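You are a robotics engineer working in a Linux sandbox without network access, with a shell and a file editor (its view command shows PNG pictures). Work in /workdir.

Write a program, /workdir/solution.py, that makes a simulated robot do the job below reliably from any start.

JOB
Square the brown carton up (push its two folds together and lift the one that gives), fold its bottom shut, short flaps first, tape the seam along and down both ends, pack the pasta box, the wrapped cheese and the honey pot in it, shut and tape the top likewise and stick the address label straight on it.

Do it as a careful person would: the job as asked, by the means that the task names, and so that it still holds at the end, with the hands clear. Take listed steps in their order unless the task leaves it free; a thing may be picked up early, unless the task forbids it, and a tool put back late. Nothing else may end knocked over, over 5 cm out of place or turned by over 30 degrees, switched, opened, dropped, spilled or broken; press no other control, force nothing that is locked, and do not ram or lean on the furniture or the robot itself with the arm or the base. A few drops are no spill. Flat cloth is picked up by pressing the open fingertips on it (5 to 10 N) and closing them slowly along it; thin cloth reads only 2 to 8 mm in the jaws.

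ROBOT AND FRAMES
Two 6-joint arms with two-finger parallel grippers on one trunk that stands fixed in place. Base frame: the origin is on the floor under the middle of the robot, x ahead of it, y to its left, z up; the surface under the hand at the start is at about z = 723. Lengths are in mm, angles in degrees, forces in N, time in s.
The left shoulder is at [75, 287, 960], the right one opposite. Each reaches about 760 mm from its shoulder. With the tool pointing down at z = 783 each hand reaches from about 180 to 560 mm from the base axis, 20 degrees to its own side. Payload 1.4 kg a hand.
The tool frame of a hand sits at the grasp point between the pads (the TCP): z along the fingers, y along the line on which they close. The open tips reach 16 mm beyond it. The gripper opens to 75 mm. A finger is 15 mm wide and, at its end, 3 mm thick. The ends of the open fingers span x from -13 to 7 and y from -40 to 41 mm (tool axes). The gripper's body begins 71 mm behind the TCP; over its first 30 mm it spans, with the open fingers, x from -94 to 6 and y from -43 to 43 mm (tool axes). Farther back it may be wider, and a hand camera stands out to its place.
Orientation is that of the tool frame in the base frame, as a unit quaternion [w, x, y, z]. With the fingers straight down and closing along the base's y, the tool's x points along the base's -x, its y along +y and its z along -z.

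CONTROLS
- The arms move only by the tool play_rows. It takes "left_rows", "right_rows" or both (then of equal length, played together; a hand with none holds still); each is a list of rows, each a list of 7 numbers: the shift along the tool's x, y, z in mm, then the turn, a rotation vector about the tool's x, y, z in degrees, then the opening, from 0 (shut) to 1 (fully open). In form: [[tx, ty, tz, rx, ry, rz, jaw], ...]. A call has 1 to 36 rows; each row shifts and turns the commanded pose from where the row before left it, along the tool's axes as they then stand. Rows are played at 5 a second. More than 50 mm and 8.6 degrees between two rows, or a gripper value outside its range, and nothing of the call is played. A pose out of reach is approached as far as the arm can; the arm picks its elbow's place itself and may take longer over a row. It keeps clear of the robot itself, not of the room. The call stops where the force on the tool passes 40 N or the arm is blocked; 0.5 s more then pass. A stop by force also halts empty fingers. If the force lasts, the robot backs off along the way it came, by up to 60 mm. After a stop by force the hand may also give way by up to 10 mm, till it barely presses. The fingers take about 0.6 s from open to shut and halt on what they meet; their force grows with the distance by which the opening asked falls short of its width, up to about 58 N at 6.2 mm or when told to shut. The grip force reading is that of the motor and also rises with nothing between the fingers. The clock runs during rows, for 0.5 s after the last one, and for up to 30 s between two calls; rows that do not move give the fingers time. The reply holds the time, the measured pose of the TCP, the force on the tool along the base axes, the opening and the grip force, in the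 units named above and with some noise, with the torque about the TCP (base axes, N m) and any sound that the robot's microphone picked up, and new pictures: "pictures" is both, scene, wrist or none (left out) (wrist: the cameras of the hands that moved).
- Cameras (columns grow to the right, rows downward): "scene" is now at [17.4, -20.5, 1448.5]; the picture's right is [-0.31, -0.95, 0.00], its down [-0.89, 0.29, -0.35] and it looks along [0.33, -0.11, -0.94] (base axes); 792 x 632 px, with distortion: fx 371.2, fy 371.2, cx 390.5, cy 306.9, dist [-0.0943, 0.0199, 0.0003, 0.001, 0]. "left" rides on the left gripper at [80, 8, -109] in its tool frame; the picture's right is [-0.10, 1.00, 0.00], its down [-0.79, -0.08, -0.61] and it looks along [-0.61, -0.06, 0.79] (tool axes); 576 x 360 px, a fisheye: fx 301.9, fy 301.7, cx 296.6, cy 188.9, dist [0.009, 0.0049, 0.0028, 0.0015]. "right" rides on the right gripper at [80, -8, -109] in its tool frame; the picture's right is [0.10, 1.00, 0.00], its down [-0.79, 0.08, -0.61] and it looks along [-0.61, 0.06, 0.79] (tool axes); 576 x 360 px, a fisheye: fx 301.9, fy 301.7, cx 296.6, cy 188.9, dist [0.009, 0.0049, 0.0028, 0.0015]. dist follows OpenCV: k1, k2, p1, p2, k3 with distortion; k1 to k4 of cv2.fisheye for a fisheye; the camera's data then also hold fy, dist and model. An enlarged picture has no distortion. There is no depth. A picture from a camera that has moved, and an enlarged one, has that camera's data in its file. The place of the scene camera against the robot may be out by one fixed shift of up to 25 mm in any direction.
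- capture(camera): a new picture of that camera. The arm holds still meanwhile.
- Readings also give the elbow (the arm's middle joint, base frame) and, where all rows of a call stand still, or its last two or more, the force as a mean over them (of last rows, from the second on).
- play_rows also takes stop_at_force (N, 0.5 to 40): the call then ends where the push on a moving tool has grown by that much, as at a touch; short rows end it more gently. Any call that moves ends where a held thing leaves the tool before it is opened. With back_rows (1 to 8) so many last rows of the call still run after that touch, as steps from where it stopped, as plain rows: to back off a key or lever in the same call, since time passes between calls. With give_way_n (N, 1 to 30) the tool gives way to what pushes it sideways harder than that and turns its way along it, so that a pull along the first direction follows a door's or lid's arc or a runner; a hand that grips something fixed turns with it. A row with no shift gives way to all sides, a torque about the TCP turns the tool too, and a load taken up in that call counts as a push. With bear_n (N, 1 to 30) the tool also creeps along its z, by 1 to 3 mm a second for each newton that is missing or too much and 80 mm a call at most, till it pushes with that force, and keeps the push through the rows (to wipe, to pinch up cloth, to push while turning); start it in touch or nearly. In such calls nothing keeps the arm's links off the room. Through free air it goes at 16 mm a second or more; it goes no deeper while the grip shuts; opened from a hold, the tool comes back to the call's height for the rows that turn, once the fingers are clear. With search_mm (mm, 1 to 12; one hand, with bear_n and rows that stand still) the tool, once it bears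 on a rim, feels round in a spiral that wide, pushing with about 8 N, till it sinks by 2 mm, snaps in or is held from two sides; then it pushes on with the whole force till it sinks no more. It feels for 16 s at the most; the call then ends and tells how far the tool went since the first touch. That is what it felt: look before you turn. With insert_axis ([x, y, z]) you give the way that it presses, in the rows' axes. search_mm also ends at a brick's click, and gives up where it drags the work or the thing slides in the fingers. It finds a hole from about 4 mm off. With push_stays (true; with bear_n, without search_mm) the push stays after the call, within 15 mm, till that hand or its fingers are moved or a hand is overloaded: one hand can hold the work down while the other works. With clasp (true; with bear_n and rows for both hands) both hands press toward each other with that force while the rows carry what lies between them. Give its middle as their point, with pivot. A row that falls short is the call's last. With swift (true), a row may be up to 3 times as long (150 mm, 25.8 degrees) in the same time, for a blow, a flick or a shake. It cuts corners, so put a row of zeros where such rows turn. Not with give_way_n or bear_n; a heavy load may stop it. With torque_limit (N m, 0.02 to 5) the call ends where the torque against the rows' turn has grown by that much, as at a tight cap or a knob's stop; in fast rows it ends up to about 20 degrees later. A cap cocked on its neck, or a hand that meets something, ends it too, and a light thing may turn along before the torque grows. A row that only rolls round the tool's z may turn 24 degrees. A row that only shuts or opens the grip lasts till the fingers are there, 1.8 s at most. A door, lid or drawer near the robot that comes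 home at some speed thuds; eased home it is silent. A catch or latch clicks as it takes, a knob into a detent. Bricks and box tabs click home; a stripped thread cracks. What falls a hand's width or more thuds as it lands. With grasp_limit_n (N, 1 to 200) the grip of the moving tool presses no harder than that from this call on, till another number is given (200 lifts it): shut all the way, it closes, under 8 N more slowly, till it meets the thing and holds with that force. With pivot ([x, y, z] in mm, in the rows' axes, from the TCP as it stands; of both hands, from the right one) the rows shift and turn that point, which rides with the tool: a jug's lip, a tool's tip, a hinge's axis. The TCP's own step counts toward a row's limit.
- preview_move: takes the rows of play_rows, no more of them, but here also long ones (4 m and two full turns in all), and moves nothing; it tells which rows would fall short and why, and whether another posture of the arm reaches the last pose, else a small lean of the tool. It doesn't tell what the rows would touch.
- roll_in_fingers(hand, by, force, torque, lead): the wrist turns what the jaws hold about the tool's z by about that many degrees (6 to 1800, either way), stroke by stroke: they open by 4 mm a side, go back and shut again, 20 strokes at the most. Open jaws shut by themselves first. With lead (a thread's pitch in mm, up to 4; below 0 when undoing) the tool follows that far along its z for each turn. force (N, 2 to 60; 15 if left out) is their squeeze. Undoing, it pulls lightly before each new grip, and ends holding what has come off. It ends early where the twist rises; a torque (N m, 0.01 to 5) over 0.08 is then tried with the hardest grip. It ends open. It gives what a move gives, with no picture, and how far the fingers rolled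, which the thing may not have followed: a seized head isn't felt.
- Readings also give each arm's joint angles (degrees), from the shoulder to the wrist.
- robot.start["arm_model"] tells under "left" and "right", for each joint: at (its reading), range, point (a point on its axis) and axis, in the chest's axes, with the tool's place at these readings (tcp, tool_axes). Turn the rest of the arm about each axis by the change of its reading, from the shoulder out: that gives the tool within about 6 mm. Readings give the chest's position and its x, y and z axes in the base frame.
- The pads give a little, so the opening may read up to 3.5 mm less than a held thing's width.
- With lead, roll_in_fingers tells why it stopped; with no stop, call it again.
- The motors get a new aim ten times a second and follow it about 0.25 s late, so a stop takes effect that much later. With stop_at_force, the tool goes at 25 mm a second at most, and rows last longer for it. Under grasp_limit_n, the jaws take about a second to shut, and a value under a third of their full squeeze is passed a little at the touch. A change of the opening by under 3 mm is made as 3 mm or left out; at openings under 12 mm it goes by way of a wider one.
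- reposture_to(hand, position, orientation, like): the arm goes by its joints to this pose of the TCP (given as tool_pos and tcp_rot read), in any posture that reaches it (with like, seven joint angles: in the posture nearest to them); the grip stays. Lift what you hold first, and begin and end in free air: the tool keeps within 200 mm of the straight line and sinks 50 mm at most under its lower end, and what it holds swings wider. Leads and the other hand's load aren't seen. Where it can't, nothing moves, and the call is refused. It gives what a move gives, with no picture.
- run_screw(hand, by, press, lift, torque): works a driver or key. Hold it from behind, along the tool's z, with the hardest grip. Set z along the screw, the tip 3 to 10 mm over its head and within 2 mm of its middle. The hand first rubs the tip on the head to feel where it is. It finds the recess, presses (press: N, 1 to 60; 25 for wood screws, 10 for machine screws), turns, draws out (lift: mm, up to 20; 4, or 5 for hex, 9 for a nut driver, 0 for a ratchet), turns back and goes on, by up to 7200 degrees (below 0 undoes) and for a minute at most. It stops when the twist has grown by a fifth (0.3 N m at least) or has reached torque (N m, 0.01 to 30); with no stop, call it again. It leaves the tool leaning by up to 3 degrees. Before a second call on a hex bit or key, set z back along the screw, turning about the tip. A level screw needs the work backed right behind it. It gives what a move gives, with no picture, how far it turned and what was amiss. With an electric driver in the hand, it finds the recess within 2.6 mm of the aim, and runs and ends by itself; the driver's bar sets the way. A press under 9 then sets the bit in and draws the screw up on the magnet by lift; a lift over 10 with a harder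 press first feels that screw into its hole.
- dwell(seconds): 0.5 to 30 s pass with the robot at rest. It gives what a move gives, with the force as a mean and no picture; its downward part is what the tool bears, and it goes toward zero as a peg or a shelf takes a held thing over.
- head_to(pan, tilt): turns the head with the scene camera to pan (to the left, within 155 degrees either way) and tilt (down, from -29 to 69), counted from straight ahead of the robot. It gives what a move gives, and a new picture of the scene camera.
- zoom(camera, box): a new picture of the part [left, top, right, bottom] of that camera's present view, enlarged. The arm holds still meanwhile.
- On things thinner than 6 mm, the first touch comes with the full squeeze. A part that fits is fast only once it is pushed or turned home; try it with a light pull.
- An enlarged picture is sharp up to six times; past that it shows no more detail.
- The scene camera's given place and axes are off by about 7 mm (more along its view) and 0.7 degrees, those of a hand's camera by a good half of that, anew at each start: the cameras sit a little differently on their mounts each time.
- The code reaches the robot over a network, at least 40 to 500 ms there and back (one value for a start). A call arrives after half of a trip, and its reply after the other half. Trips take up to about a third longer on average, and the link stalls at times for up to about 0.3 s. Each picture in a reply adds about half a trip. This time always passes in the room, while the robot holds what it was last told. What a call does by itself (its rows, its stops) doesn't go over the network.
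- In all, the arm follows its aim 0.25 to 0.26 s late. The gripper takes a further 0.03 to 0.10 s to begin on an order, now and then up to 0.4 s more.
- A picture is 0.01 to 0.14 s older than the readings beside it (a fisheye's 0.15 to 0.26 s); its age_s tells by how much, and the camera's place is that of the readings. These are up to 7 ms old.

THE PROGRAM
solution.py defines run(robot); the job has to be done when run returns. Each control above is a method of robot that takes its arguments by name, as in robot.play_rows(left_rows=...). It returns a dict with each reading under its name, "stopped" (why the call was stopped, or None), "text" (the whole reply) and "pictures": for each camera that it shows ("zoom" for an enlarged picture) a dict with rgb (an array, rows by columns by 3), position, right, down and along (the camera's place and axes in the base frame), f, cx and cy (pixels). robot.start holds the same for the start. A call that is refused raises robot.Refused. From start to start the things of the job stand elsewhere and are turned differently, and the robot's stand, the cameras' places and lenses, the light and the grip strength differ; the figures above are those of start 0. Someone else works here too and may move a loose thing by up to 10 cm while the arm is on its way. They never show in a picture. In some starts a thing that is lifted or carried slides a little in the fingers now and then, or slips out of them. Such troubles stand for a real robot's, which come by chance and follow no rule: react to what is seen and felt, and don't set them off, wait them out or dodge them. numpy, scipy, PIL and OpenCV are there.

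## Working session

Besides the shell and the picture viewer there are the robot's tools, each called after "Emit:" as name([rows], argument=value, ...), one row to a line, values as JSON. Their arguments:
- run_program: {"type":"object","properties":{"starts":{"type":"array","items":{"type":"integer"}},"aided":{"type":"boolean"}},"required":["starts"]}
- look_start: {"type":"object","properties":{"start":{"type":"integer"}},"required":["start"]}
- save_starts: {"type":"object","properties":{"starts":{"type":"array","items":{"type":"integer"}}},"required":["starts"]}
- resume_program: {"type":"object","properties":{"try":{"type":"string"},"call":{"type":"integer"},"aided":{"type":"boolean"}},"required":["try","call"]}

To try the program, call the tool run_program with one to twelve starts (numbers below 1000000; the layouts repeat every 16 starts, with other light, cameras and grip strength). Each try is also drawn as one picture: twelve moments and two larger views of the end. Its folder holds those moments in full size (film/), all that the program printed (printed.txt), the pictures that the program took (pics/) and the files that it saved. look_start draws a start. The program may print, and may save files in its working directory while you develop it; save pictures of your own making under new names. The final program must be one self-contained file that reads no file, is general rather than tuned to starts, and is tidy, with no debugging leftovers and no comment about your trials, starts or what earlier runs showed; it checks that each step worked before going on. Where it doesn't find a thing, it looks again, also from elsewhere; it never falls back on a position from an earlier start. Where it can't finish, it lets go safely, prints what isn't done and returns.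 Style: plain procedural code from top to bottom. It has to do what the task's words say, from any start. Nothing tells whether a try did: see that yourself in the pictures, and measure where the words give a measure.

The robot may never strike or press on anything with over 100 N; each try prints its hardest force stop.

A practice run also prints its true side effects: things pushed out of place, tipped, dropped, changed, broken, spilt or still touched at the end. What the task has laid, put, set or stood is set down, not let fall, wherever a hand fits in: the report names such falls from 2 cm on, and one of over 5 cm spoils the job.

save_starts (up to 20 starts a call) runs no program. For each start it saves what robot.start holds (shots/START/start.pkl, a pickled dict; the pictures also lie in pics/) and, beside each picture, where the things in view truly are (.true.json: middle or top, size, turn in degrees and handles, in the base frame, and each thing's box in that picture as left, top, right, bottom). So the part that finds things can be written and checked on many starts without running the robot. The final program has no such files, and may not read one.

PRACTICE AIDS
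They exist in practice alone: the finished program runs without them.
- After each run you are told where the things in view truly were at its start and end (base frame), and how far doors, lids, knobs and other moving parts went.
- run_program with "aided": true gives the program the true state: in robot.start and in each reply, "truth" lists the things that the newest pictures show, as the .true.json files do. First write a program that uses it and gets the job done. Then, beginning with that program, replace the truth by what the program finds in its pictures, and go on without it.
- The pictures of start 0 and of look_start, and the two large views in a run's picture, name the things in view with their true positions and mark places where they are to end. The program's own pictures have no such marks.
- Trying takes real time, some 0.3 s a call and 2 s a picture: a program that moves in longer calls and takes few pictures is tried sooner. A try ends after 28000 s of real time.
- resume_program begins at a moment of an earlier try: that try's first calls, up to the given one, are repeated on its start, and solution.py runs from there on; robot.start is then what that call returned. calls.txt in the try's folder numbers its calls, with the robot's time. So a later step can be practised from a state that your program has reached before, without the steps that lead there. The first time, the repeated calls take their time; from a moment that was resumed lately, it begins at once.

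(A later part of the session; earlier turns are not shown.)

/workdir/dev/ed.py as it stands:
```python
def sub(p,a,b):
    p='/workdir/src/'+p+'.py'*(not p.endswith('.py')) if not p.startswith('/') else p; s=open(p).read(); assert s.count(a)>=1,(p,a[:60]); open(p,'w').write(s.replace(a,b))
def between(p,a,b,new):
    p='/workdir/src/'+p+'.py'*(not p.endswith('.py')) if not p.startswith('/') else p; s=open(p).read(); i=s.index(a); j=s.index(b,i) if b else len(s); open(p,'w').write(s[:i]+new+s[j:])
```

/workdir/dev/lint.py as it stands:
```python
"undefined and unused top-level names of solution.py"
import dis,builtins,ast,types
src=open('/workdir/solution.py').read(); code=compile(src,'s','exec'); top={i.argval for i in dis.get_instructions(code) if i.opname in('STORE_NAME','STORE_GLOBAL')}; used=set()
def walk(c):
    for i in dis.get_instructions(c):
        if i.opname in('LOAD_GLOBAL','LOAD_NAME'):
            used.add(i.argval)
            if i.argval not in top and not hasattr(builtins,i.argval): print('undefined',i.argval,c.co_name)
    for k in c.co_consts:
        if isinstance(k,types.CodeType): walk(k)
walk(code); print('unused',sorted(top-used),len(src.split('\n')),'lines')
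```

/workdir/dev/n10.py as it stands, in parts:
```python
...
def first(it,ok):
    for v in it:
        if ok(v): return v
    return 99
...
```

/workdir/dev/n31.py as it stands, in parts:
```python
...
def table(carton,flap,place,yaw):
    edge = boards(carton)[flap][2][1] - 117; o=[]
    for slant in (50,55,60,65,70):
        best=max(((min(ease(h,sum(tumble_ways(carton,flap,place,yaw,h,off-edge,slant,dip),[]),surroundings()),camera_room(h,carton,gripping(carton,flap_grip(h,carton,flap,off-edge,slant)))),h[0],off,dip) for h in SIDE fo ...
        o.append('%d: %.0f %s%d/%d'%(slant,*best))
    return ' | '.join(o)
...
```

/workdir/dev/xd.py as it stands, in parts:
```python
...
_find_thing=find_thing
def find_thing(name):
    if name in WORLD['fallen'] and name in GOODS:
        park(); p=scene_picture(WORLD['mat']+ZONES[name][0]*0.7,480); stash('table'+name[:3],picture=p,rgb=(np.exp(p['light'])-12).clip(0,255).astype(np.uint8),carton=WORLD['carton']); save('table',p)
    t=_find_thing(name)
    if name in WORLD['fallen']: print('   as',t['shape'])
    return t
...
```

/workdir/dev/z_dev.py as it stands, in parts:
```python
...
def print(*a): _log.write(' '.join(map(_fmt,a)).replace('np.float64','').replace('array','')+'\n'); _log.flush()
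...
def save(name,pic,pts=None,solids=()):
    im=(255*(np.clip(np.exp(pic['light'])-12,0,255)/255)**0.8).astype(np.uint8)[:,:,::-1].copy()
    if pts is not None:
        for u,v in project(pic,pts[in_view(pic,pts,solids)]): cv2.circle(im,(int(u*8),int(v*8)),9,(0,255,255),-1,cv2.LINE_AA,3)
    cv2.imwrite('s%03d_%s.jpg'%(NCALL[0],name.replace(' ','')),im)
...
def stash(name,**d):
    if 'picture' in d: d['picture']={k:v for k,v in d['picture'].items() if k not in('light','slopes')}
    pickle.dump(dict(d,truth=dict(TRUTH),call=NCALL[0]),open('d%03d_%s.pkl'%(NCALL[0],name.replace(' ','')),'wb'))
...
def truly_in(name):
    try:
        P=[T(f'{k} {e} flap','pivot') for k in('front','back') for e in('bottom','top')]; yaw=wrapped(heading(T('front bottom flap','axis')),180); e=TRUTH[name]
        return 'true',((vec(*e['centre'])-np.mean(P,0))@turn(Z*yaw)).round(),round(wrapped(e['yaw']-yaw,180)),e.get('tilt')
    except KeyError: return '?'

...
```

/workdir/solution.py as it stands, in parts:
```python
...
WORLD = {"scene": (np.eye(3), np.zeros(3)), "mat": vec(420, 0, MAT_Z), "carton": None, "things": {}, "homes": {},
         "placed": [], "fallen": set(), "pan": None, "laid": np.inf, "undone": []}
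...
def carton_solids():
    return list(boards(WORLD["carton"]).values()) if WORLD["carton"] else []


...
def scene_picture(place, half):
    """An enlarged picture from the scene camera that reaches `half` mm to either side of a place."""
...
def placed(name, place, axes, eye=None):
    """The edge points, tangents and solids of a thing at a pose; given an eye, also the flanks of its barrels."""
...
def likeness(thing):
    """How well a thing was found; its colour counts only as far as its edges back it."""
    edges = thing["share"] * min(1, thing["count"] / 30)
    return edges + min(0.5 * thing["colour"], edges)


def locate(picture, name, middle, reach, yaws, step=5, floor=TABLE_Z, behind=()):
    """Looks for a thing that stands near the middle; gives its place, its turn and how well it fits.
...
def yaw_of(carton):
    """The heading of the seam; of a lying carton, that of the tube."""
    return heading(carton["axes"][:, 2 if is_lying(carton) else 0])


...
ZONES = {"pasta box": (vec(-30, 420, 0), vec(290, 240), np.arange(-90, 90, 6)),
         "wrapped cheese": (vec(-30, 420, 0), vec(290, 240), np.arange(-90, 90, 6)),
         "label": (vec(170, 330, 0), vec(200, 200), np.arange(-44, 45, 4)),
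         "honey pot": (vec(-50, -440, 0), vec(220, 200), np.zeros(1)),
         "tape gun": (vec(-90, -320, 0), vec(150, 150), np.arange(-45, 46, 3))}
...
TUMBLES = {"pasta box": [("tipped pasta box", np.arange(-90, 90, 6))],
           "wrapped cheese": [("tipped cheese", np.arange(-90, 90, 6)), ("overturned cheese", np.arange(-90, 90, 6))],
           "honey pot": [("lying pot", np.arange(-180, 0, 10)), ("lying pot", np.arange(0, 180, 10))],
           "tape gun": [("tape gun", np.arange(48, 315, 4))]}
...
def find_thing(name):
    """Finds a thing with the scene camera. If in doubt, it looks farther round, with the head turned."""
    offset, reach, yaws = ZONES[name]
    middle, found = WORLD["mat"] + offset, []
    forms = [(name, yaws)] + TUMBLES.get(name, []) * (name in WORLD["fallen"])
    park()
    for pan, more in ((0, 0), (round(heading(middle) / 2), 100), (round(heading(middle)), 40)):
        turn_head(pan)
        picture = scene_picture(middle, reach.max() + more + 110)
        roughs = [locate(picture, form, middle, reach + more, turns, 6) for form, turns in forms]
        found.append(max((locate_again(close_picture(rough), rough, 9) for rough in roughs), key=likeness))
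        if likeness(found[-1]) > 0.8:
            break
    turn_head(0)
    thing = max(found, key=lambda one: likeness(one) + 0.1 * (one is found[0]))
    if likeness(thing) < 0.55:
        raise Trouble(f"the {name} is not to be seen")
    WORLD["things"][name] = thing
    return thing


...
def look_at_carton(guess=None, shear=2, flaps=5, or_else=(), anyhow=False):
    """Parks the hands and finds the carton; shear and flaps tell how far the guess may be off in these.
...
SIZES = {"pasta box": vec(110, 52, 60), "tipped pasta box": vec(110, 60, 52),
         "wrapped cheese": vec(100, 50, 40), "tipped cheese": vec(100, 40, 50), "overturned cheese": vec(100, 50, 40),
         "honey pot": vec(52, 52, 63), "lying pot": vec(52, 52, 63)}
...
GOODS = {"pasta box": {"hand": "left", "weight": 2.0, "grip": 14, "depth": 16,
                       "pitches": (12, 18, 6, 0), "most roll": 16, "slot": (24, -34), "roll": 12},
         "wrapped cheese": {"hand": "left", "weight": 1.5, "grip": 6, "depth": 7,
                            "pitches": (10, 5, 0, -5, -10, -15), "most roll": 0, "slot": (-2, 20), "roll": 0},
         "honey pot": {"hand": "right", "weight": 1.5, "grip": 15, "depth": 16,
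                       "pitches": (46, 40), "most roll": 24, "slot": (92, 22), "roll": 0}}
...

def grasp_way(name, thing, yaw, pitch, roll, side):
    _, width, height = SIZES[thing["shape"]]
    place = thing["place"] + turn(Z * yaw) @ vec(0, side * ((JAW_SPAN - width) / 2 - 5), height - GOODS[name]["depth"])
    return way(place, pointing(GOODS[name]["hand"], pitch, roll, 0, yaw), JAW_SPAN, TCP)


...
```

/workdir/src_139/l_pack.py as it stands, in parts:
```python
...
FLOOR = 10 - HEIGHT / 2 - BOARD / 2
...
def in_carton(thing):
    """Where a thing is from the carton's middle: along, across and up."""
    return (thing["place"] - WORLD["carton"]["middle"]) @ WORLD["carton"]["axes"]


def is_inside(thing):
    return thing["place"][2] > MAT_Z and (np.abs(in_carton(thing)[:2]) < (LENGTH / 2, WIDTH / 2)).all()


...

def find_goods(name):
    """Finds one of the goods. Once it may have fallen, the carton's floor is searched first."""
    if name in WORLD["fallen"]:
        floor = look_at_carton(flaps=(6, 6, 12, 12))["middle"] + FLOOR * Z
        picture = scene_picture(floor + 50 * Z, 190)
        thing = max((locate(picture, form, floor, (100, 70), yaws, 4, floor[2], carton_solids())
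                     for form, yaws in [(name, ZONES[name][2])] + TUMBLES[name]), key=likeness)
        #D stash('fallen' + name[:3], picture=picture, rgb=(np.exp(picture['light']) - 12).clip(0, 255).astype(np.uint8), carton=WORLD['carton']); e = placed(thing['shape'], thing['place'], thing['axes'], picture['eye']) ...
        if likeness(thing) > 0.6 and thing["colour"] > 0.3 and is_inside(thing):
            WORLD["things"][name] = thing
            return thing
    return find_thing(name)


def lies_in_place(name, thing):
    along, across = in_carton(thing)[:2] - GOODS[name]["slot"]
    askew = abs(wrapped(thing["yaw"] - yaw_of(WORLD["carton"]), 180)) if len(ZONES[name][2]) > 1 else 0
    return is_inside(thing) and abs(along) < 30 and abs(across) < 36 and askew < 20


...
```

```bash
cd /workdir; python3 - <<'E'
exec(open('dev/ed.py').read())
sub('f_look','''def find_thing(name):
    """Finds a thing with the scene camera. If in doubt, it looks farther round, with the head turned."""
''','''def find_thing(name, rivals=()):
    """Finds a thing on the table. If in doubt, it looks farther round, with the head turned.

    Rivals are doubtful matches from elsewhere; one of them counts if the table has no better.
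    """
''')
sub('f_look','''    thing = max(found, key=lambda one: likeness(one) + 0.1 * (one is found[0]))
''','''    thing = max(found, key=lambda one: likeness(one) + 0.1 * (one is found[0]))
    thing = max([thing, *rivals], key=likeness)
''')
between('l_pack','def find_goods(name):','def lies_in_place','''def find_goods(name):
    """Finds one of the goods. Once it may have fallen, the carton's floor is searched first."""
    if name not in WORLD["fallen"]:
        return find_thing(name)
    floor = look_at_carton(flaps=(6, 6, 12, 12))["middle"] + FLOOR * Z
    picture = scene_picture(floor + 50 * Z, 190)
    thing = max((locate(picture, form, floor, (100, 70), yaws, 4, floor[2], carton_solids())
                 for form, yaws in [(name, ZONES[name][2])] + TUMBLES[name]), key=likeness)
    #D stash('fallen' + name[:3], picture=picture, rgb=(np.exp(picture['light']) - 12).clip(0, 255).astype(np.uint8), carton=WORLD['carton']); e = placed(thing['shape'], thing['place'], thing['axes'], picture['eye']); save('floor', picture, e[0], e[2]); print('  floor', thing['shape'], in_carton(thing), thing['yaw'] - yaw_of(WORLD['carton']), '%.2f %.2f' % (thing['share'], thing['colour']), thing['count'], truly_in(name))
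    if likeness(thing) < 0.7 or thing["colour"] < 0.3 or not is_inside(thing):
        return find_thing(name)
    if likeness(thing) < 0.9:
        return find_thing(name, [thing])
    WORLD["things"][name] = thing
    return thing


''')
E
sed -i 's/^def find_thing(name):/def find_thing(name,*a):/; s/t=_find_thing(name)/t=_find_thing(name,*a)/' dev/xd.py
sed -n '/^def find_goods/,/^def lies_in_place/p' src/l_pack.py | grep -v '#D'; python3 dev/mk.py final; python3 dev/lint.py; diff solution.py solution_139.py; grep -n 'fallen' src/*.py | grep -v '#D'
```

```text
def find_goods(name):
    """Finds one of the goods. Once it may have fallen, the carton's floor is searched first."""
    if name not in WORLD["fallen"]:
        return find_thing(name)
    floor = look_at_carton(flaps=(6, 6, 12, 12))["middle"] + FLOOR * Z
    picture = scene_picture(floor + 50 * Z, 190)
    thing = max((locate(picture, form, floor, (100, 70), yaws, 4, floor[2], carton_solids())
                 for form, yaws in [(name, ZONES[name][2])] + TUMBLES[name]), key=likeness)
    if likeness(thing) < 0.7 or thing["colour"] < 0.3 or not is_inside(thing):
        return find_thing(name)
    if likeness(thing) < 0.9:
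        return find_thing(name, [thing])
    WORLD["things"][name] = thing
    return thing


def lies_in_place(name, thing):
unused ['__doc__', 'run'] 2727 lines
1202,1206c1202,1203
< def find_thing(name, rivals=()):
<     """Finds a thing on the table. If in doubt, it looks farther round, with the head turned.
< 
<     Rivals are doubtful matches from elsewhere; one of them counts if the table has no better.
<     """
---
> def find_thing(name):
>     """Finds a thing with the scene camera. If in doubt, it looks farther round, with the head turned."""
1220d1216
<     thing = max([thing, *rivals], key=likeness)
2417,2428c2413,2421
<     if name not in WORLD["fallen"]:
<         return find_thing(name)
<     floor = look_at_carton(flaps=(6, 6, 12, 12))["middle"] + FLOOR * Z
<     picture = scene_picture(floor + 50 * Z, 190)
<     thing = max((locate(picture, form, floor, (100, 70), yaws, 4, floor[2], carton_solids())
<                  for form, yaws in [(name, ZONES[name][2])] + TUMBLES[name]), key=likeness)
<     if likeness(thing) < 0.7 or thing["colour"] < 0.3 or not is_inside(thing):
<         return find_thing(name)
<     if likeness(thing) < 0.9:
<         return find_thing(name, [thing])
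<     WORLD["things"][name] = thing
<     return thing
---
>     if name in WORLD["fallen"]:
>         floor = look_at_carton(flaps=(6, 6, 12, 12))["middle"] + FLOOR * Z
>         picture = scene_picture(floor + 50 * Z, 190)
>         thing = max((locate(picture, form, floor, (100, 70), yaws, 4, floor[2], carton_solids())
>                      for form, yaws in [(name, ZONES[name][2])] + TUMBLES[name]), key=likeness)
>         if likeness(thing) > 0.6 and thing["colour"] > 0.3 and is_inside(thing):
>             WORLD["things"][name] = thing
>             return thing
>     return find_thing(name)
src/b_motion.py:5:         "placed": [], "fallen": set(), "pan": None, "laid": np.inf, "undone": []}
src/b_motion.py:348:    WORLD["fallen"].discard(name)
src/f_look.py:9:# The other shapes and turns in which a thing is looked for, once it may have fallen.
src/f_look.py:39:    forms = [(name, yaws)] + TUMBLES.get(name, []) * (name in WORLD["fallen"])
src/j_tape.py:68:            if norm(found["place"] - WORLD["homes"].setdefault("tape gun", found)["place"]) > 28 and "tape gun" not in WORLD["fallen"]:
src/j_tape.py:296:        if bare is None and "tape gun" not in WORLD["fallen"]:
src/l_pack.py:123:        WORLD["fallen"].add(name)
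src/l_pack.py:165:    WORLD["fallen"].add(name)
src/l_pack.py:236:    """Finds one of the goods. Once it may have fallen, the carton's floor is searched first."""
src/l_pack.py:237:    if name not in WORLD["fallen"]:
src/l_pack.py:297:    """Gets one of the goods to its place. What has fallen into the carton is taken up and set down anew, if the fingers have room."""
src/l_pack.py:310:            WORLD["fallen"].add(name)
src/y_run.py:13:        WORLD["fallen"].add(arm["load"]["name"])
```

```bash
cd /workdir; cat src/b_motion.py
```

```text
# ---------------------------------------------------------------- moving

LINK = {"robot": None, "reading": None, "heard": []}
WORLD = {"scene": (np.eye(3), np.zeros(3)), "mat": vec(420, 0, MAT_Z), "carton": None, "things": {}, "homes": {},
         "placed": [], "fallen": set(), "pan": None, "laid": np.inf, "undone": []}
ARM = {hand: {} for hand in SIDE}
MOST_LEAD = 108.0


def call(name, **arguments):
    """Uses one of the robot's controls, and keeps its readings and what it heard."""
    try:
        reply = getattr(LINK["robot"], name)(**arguments)
    except LINK["robot"].Refused as refusal:
        raise Trouble(f"{name} was refused: {refusal}")
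    if "left_tool_pos" in reply:
        LINK["reading"] = reply
    for line in reply["text"].splitlines():
        if line.startswith("heard:"):
            LINK["heard"] += [sound.strip() for sound in line[6:].split(",")]
    return reply


def read_pose(hand):
    w, x, y, z = LINK["reading"][hand + "_tcp_rot"]
    return vec(*LINK["reading"][hand + "_tool_pos"]), Rotation.from_quat([x, y, z, w]).as_matrix()


def read_joints(hand):
    return joints_for(hand, *read_pose(hand))


def read_gap(hand):
    return LINK["reading"][hand + "_finger_gap"]


def has_lost_load(hand):
    return read_gap(hand) < (ARM[hand]["load"] or {}).get("least gap", -np.inf)


def true_pose(hand, q, errors=None):
    """Where the tool is when the joints read q. Errors: six of the joints, then shift and tilt of the root."""
    errors = ARM[hand]["errors"] if errors is None else errors
    place, axes = chain(hand, q + errors[:6])[:2]
    tilt = turn(vec(*errors[9:11], 0))
    return ROOT[hand] + errors[6:9] + tilt @ (place - ROOT[hand]), tilt @ axes


def pose_of(hand):
    return true_pose(hand, read_joints(hand))


def where(hand, at=TIP):
    place, axes = pose_of(hand)
    return place + axes @ at


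def way(place, axes, jaw=None, at=TIP, push=np.zeros(3)):
    """A way point: the tool's point `at` is at the place and pushes with a force; the jaws' gap is in mm."""
    return {"place": place, "axes": axes, "jaw": jaw, "at": at, "push": push}


def shifted(point, shift=np.zeros(3), **changes):
    return {**point, "place": point["place"] + shift, **changes}


def aim(hand, shift=np.zeros(3), **changes):
    """The way point that the hand was last sent to, with changes."""
    return shifted(ARM[hand]["aim"], shift, **changes)


def joints_at(hand, point):
    """What the joints read at a way point."""
    errors = ARM[hand]["errors"]
    untilt = turn(vec(*errors[9:11], 0)).T
    place = point["place"] - point["axes"] @ point["at"] - ROOT[hand] - errors[6:9]
    return joints_for(hand, ROOT[hand] + untilt @ place, untilt @ point["axes"]) - errors[:6]


def way_at(hand, q, jaw, at=TIP):
    place, axes = true_pose(hand, q)
    return way(place + axes @ at, axes, jaw, at)


def led_joints(hand, point):
    """The joint angles that bring the soft arm to a way point: they lead by what each joint bears, as far as the robot allows."""
    q, load = joints_at(hand, point), ARM[hand]["load"]
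    torque = levers(hand, q, point["at"]) @ point["push"]
    if load:
        torque += levers(hand, q, load["middle"]) @ Z * load["weight"]
    give = torque / 1000 / STIFFNESS
    return q + np.degrees(give) * MOST_LEAD / max(norm(give @ levers(hand, q, TCP)), MOST_LEAD)


def command_for(hand, point):
    """The joint angles to ask for; where the wrist is at a limit, the point keeps its place and the tool leans."""
    wanted = led_joints(hand, point) + ARM[hand]["trim"]
    q = np.clip(wanted, LOWEST + 0.7, HIGHEST - 0.7)
    lever = levers(hand, q, point["at"])
    q[:3] += np.linalg.lstsq(lever[:3].T, (wanted - q) @ lever, rcond=0.05)[0]
    return q


def take_over(hand):
    """Goes on from where the hand is, as the robot does at the start and after a stop."""
    arm = ARM[hand]
    arm.update(sent=read_pose(hand), aim=way_at(hand, read_joints(hand), arm["aim"]["jaw"], arm["aim"]["at"]), adrift=True)


def fall_short(hand, mm, deg):
    """Goes on from the nearest pose in reach, as the robot does; it lies by so much from the pose asked for."""
    place, axes = ARM[hand]["sent"]
    near_place, near_axes = chain(hand, read_joints(hand) + command_for(hand, aim(hand)) - joints_at(hand, aim(hand)))[:2]
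    ARM[hand].update(sent=(place + mm * unit(near_place - place), axes @ turn(deg * unit(turn_of(axes.T @ near_axes)))), adrift=True)


def fall_in(hand):
    """Rows are relative, so after a stop the robot's aim is known only roughly. This sets it anew, where the robot allows."""
    place, axes = ARM[hand]["sent"]
    with contextlib.suppress(Trouble):
        call("reposture_to", hand=hand, position=place.tolist(), orientation=np.roll(Rotation.from_matrix(axes).as_quat(), 1).tolist(),
             like=LINK["reading"][hand + "_joint angles"])
        ARM[hand]["adrift"] = False


def rows_for(paths):
    """Rows for lists of way points. Each comes with the number of its point and the poses that it asks for."""
    poses = {hand: ARM[hand]["sent"] for hand in paths}
    for index, points in enumerate(zip(*paths.values())):
        goals = {hand: chain(hand, command_for(hand, point))[:2] for hand, point in zip(paths, points)}
        steps = {hand: (goals[hand][0] - place, turn_of(axes.T @ goals[hand][1])) for hand, (place, axes) in poses.items()}
        parts = int(max(max(norm(shift) / 48, norm(twist) / 8.3) for shift, twist in steps.values())) + 1
        for _ in range(parts):
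            row = {}
            for (hand, (shift, twist)), point in zip(steps.items(), points):
                place, axes = poses[hand]
                row[hand] = [*map(float, axes.T @ shift / parts), *map(float, twist / parts), float(np.clip(point["jaw"] / JAW_SPAN, 0, 1))]
                poses = {**poses, hand: (place + shift / parts, axes @ turn(twist / parts))}
            yield row, index, poses


def play(paths, rest=0, **options):
    """Plays lists of way points, one a row, for one hand or both, and waits for `rest` seconds.

    It passes over a point that is just out of reach, and goes on if a thing has only shifted in the fingers.
    """
    paths = {hand: points + points[-1:] * round(5 * rest) for hand, points in paths.items()}
    while all(paths.values()):
        rows = list(itertools.islice(rows_for(paths), 36))
        reply = call("play_rows", **{hand + "_rows": [row[hand] for row, _, _ in rows] for hand in paths}, **options)
        loose = re.search(r"row (\d+) \((left|right) hand\): the held thing left", reply["text"])
        short = re.findall(r"(left|right) hand out of reach, [^:]*: row (\d+) .*?short by ([\d.]+) mm and ([\d.]+)", reply["text"])
        _, done, poses = rows[min(int(loose[1] if loose else short[0][1] if short else 36), len(rows)) - 1]
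        for hand in paths:
            ARM[hand].update(sent=poses[hand], aim=paths[hand][done])
            if reply["stopped"]:
                take_over(hand)
        for hand, _, mm, deg in [] if reply["stopped"] else short:
            fall_short(hand, float(mm), float(deg))
        if loose:
            wait(1.5)
        for hand in paths:
            if has_lost_load(hand) or loose and loose[2] == hand and read_gap(hand) < 0.3:
                raise Slip(f"the {hand} hand has lost its hold")
        if not loose and (reply["stopped"] or any(float(one[2]) > 20 for one in short)):
            raise Trouble(reply["stopped"] or "a pose was out of reach")
        for hand in paths:
            ARM[hand]["aim"] = paths[hand][done]
        passed = not loose and bool(short or len(rows) < 36)
        paths = {hand: points[done + passed:] for hand, points in paths.items()}


def move(paths, mm=20, deg=5, **options):
    """Moves one hand or both straight through their way points, by at most mm and deg a row."""
    last = {hand: ARM[hand]["aim"] for hand in paths}
    fine = {hand: [] for hand in paths}
    for together in zip(*paths.values()):
        legs = {}
        for hand, b in zip(paths, together):
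            a = last[hand]
            a = shifted(a, a["axes"] @ (b["at"] - a["at"]), at=b["at"])
            last[hand] = b = {**b, "jaw": a["jaw"] if b["jaw"] is None else b["jaw"]}
            legs[hand] = a, b, turn_of(a["axes"].T @ b["axes"])
        count = max(max((norm(b["place"] - a["place"]) + 2 * norm(b["push"] - a["push"])) / mm, norm(twist) / deg)
                    for a, b, twist in legs.values())
        for t in np.linspace(0, 1, int(count + 2 - 1e-6) if count > 1 else 2)[1:]:
            for hand, (a, b, twist) in legs.items():
                blend = {key: a[key] + (b[key] - a[key]) * t for key in ("place", "jaw", "push")}
                fine[hand].append({**b, **blend, "axes": a["axes"] @ turn(twist * t)})
    play(fine, **options)


def wait(seconds):
    while seconds > 0:
        call("dwell", seconds=float(np.clip(seconds, 0.5, 30)))
        seconds -= 30


def lag(hand):
    """How far a hand is from its aim."""
    return where(hand, aim(hand)["at"]) - aim(hand)["place"]


def settle(*hands, within=1.0):
    """Brings free hands to their aim: what the joints fall short by is added to the command."""
    for _ in range(4):
        if all(norm(lag(hand)) < within for hand in hands):
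            return
        for hand in hands:
            short = joints_at(hand, aim(hand)) - read_joints(hand)
            ARM[hand]["trim"] = np.clip(ARM[hand]["trim"] + 0.8 * short, -6, 6)
        play({hand: [aim(hand)] for hand in hands}, rest=0.6)


def body_balls(hand, q, jaw, loaded=True):
    """Balls that fill the hand, what it holds and the arm."""
    own = [hand_balls(hand, jaw)] + ([ARM[hand]["load"]["balls"]] if loaded and ARM[hand]["load"] else [])
    return np.vstack([carried(np.vstack(own), *true_pose(hand, q)), arm_balls(hand, q)])


def surroundings(but=None):
    """The things beside the mat as solids; whatever stands behind the mat counts as one wall that leans back."""
    x, y, _ = WORLD["mat"]
    solids = [block((near + back, -700, 0), (1200, left, top)) for back, top in ((0, 850), (30, 1000))
              for near, left in ((max(x + 180, 605), min(y, x - 410) + 10), (x + 180, y - 100))]
    return solids + [solid for name, thing in WORLD["things"].items() if name != but for solid in thing["solids"]]


def carton_solids():
    return list(boards(WORLD["carton"]).values()) if WORLD["carton"] else []


def obstacles():
    """All that a hand on its way keeps clear of. Till the things are found, the table counts as higher."""
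    table = block((WORLD["mat"][0] - 185, -700, 0), (1200, 900, MAT_Z if WORLD["things"] else 800))
    return [table, HEAD] + surroundings() + carton_solids()


def ease(hand, points, solids=None):
    """How well the way points suit an arm: its spare degrees, or half its room (mm) if that is less."""
    least = np.inf
    for point in points:
        least = min(least, spare(hand, led_joints(hand, point)))
        if solids and least > -10:
            least = min(least, gap_to_solids(body_balls(hand, joints_at(hand, point), point["jaw"] or 0), solids) / 2)
    return least


def choose(choices, worth, enough=7):
    """The first of the choices that is worth enough, or else the best."""
    best, most = None, -np.inf
    for choice in choices:
        value = worth(choice)
        if value > most:
            best, most = choice, value
        if most >= enough:
            break
    return best, most


def room_for(hand, jaw):
    """A function that tells how much room (mm) the arm has at given joint angles."""
    solids, other = obstacles(), OTHER[hand]
    other_arm = body_balls(other, read_joints(other), read_gap(other))

    def room(q):
        balls = body_balls(hand, q, jaw)
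        return min(gap_to_solids(balls, solids), gap_to_balls(balls, other_arm) - 15, 20 + 4 * spare(hand, q))
    return room


def route(hand, corners, pace):
    """Joint angles, one set a row, that ease from corner to corner."""
    path = []
    for a, b in zip(corners, corners[1:]):
        poses = [chain(hand, q)[:2] for q in np.linspace(a, b, 5)]
        length = sum(max(norm(p1 - p0) / 36, norm(turn_of(r0.T @ r1)) / 6.5) for (p0, r0), (p1, r1) in zip(poses, poses[1:]))
        t = np.linspace(0, 1, int(1.25 * length / pace) + 3)[1:]
        path += list(a + np.outer(t - 0.3 * np.sin(2 * np.pi * t) / (2 * np.pi), b - a))
    return path


def travel(hand, point, rest=0.6):
    """Takes a hand through free air to a way point, round whatever stands between."""
    jaw = aim(hand)["jaw"] if point["jaw"] is None else point["jaw"]
    start, end = (np.clip(joints_at(hand, p), LOWEST, HIGHEST) for p in (aim(hand), point))
    room = room_for(hand, max(jaw, read_gap(hand)))
    ends = [(chain(hand, q)[0], room(q)) for q in (start, end)]
    load = ARM[hand]["load"]

    def lack(q):
        place, axes = chain(hand, q)[:2]
        wanted = min(22, *(there - 3 + 0.15 * norm(place - end_place) for end_place, there in ends))
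        lean = np.degrees(np.arccos(np.clip(axes[2] @ load["up"], -1, 1))) - 40 if load and "up" in load else 0
        return max(wanted - room(q), lean)

    dice = np.random.default_rng(0)
    best, least = None, np.inf
    for attempt in range(600):
        stops = np.linspace(start, end, 2 + (attempt > 0) + (attempt > 150))
        stops[1:-1] += dice.normal(size=stops[1:-1].shape) * min(6 + attempt / 5, 30)
        path = route(hand, stops, 0.65 if load else 1)
        worst = 0
        for k in dice.permutation(len(path)):
            worst = max(worst, lack(path[k]))
            if worst >= least:
                break
        if worst < least:
            best, least = path, worst
        if least <= 0:
            break
    if least > 15:
        raise Trouble(f"the {hand} arm finds no way")
    ARM[hand]["trim"], middle = np.zeros(6), len(best) // 2
    path = [way_at(hand, q, jaw) for q in best[:-1]] + [{**point, "jaw": jaw}]
    if ARM[hand]["adrift"]:
        play({hand: path[:middle]})
        fall_in(hand)
        path = path[middle:]
    play({hand: path}, rest=rest)


def park(*hands):
    """Takes the hands out to the sides, clear of the scene camera's view."""
    for hand in hands or SIDE:
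        point = way(vec(330, 520 * SIDE[hand], 1000), pointing(hand, 10, yaw=35 * SIDE[hand]))
        if norm(aim(hand)["place"] - point["place"]) > 60:
            travel(hand, point, rest=0)


def above(point, up):
    """A way point above another; close to the robot it lies a little ahead, too."""
    return shifted(point, up * Z + X * np.clip(380 - (point["place"] - point["axes"] @ point["at"])[0], 0, 25))


def put_back(hand):
    """Sets what a hand holds down where it was taken."""
    name, (origin, own) = ARM[hand]["load"]["name"], ARM[hand]["load"]["pose"]
    home = WORLD["homes"][name]
    spots = [way(home["place"] + ahead * X, home["axes"] @ own.T, 0, origin) for ahead in (0, 8, 16)]
    lying = choose(spots, lambda point: ease(hand, [point]), -1)[0]
    travel(hand, above(lying, 110))
    move({hand: [shifted(lying, 16 * Z)]}, mm=12, rest=0.6)
    if norm(lag(hand)) < 12:
        settle(hand, within=2)
    move({hand: [lying]}, mm=4)
    ARM[hand]["load"], WORLD["things"][name] = None, home
    WORLD["fallen"].discard(name)
    move({hand: [aim(hand)]}, rest=0.4)
    #D print('  down', off(hand), force(hand))
    move({hand: [aim(hand, jaw=min(read_gap(hand) + 33, JAW_SPAN))]}, rest=0.6)
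    move({hand: [aim(hand, 50 * Z), above(aim(hand), 110)]}, mm=15)
```

```bash
cd /workdir; python3 - <<'E'
exec(open('dev/ed.py').read())
sub('l_pack','''    if likeness(thing) < 0.7 or thing["colour"] < 0.3 or not is_inside(thing):
''','''    if likeness(thing) < 0.6 or thing["colour"] < 0.3 or not is_inside(thing) or meets_packed(thing):
''')
sub('l_pack','''def grasp_way(''','''def meets_packed(thing):
    """Whether a thing seems to lie where one of the packed goods is."""
    return any((np.abs(in_carton(thing)[:2] - GOODS[name]["slot"]) < SIZES[name][:2] / 2).all() for name in WORLD["placed"])


def grasp_way(''')
E
python3 dev/mk.py final; python3 dev/lint.py; cp solution.py solution_141.py; rm -rf src_141; cp -r src src_141
```

```text
unused ['__doc__', 'run'] 2732 lines
```

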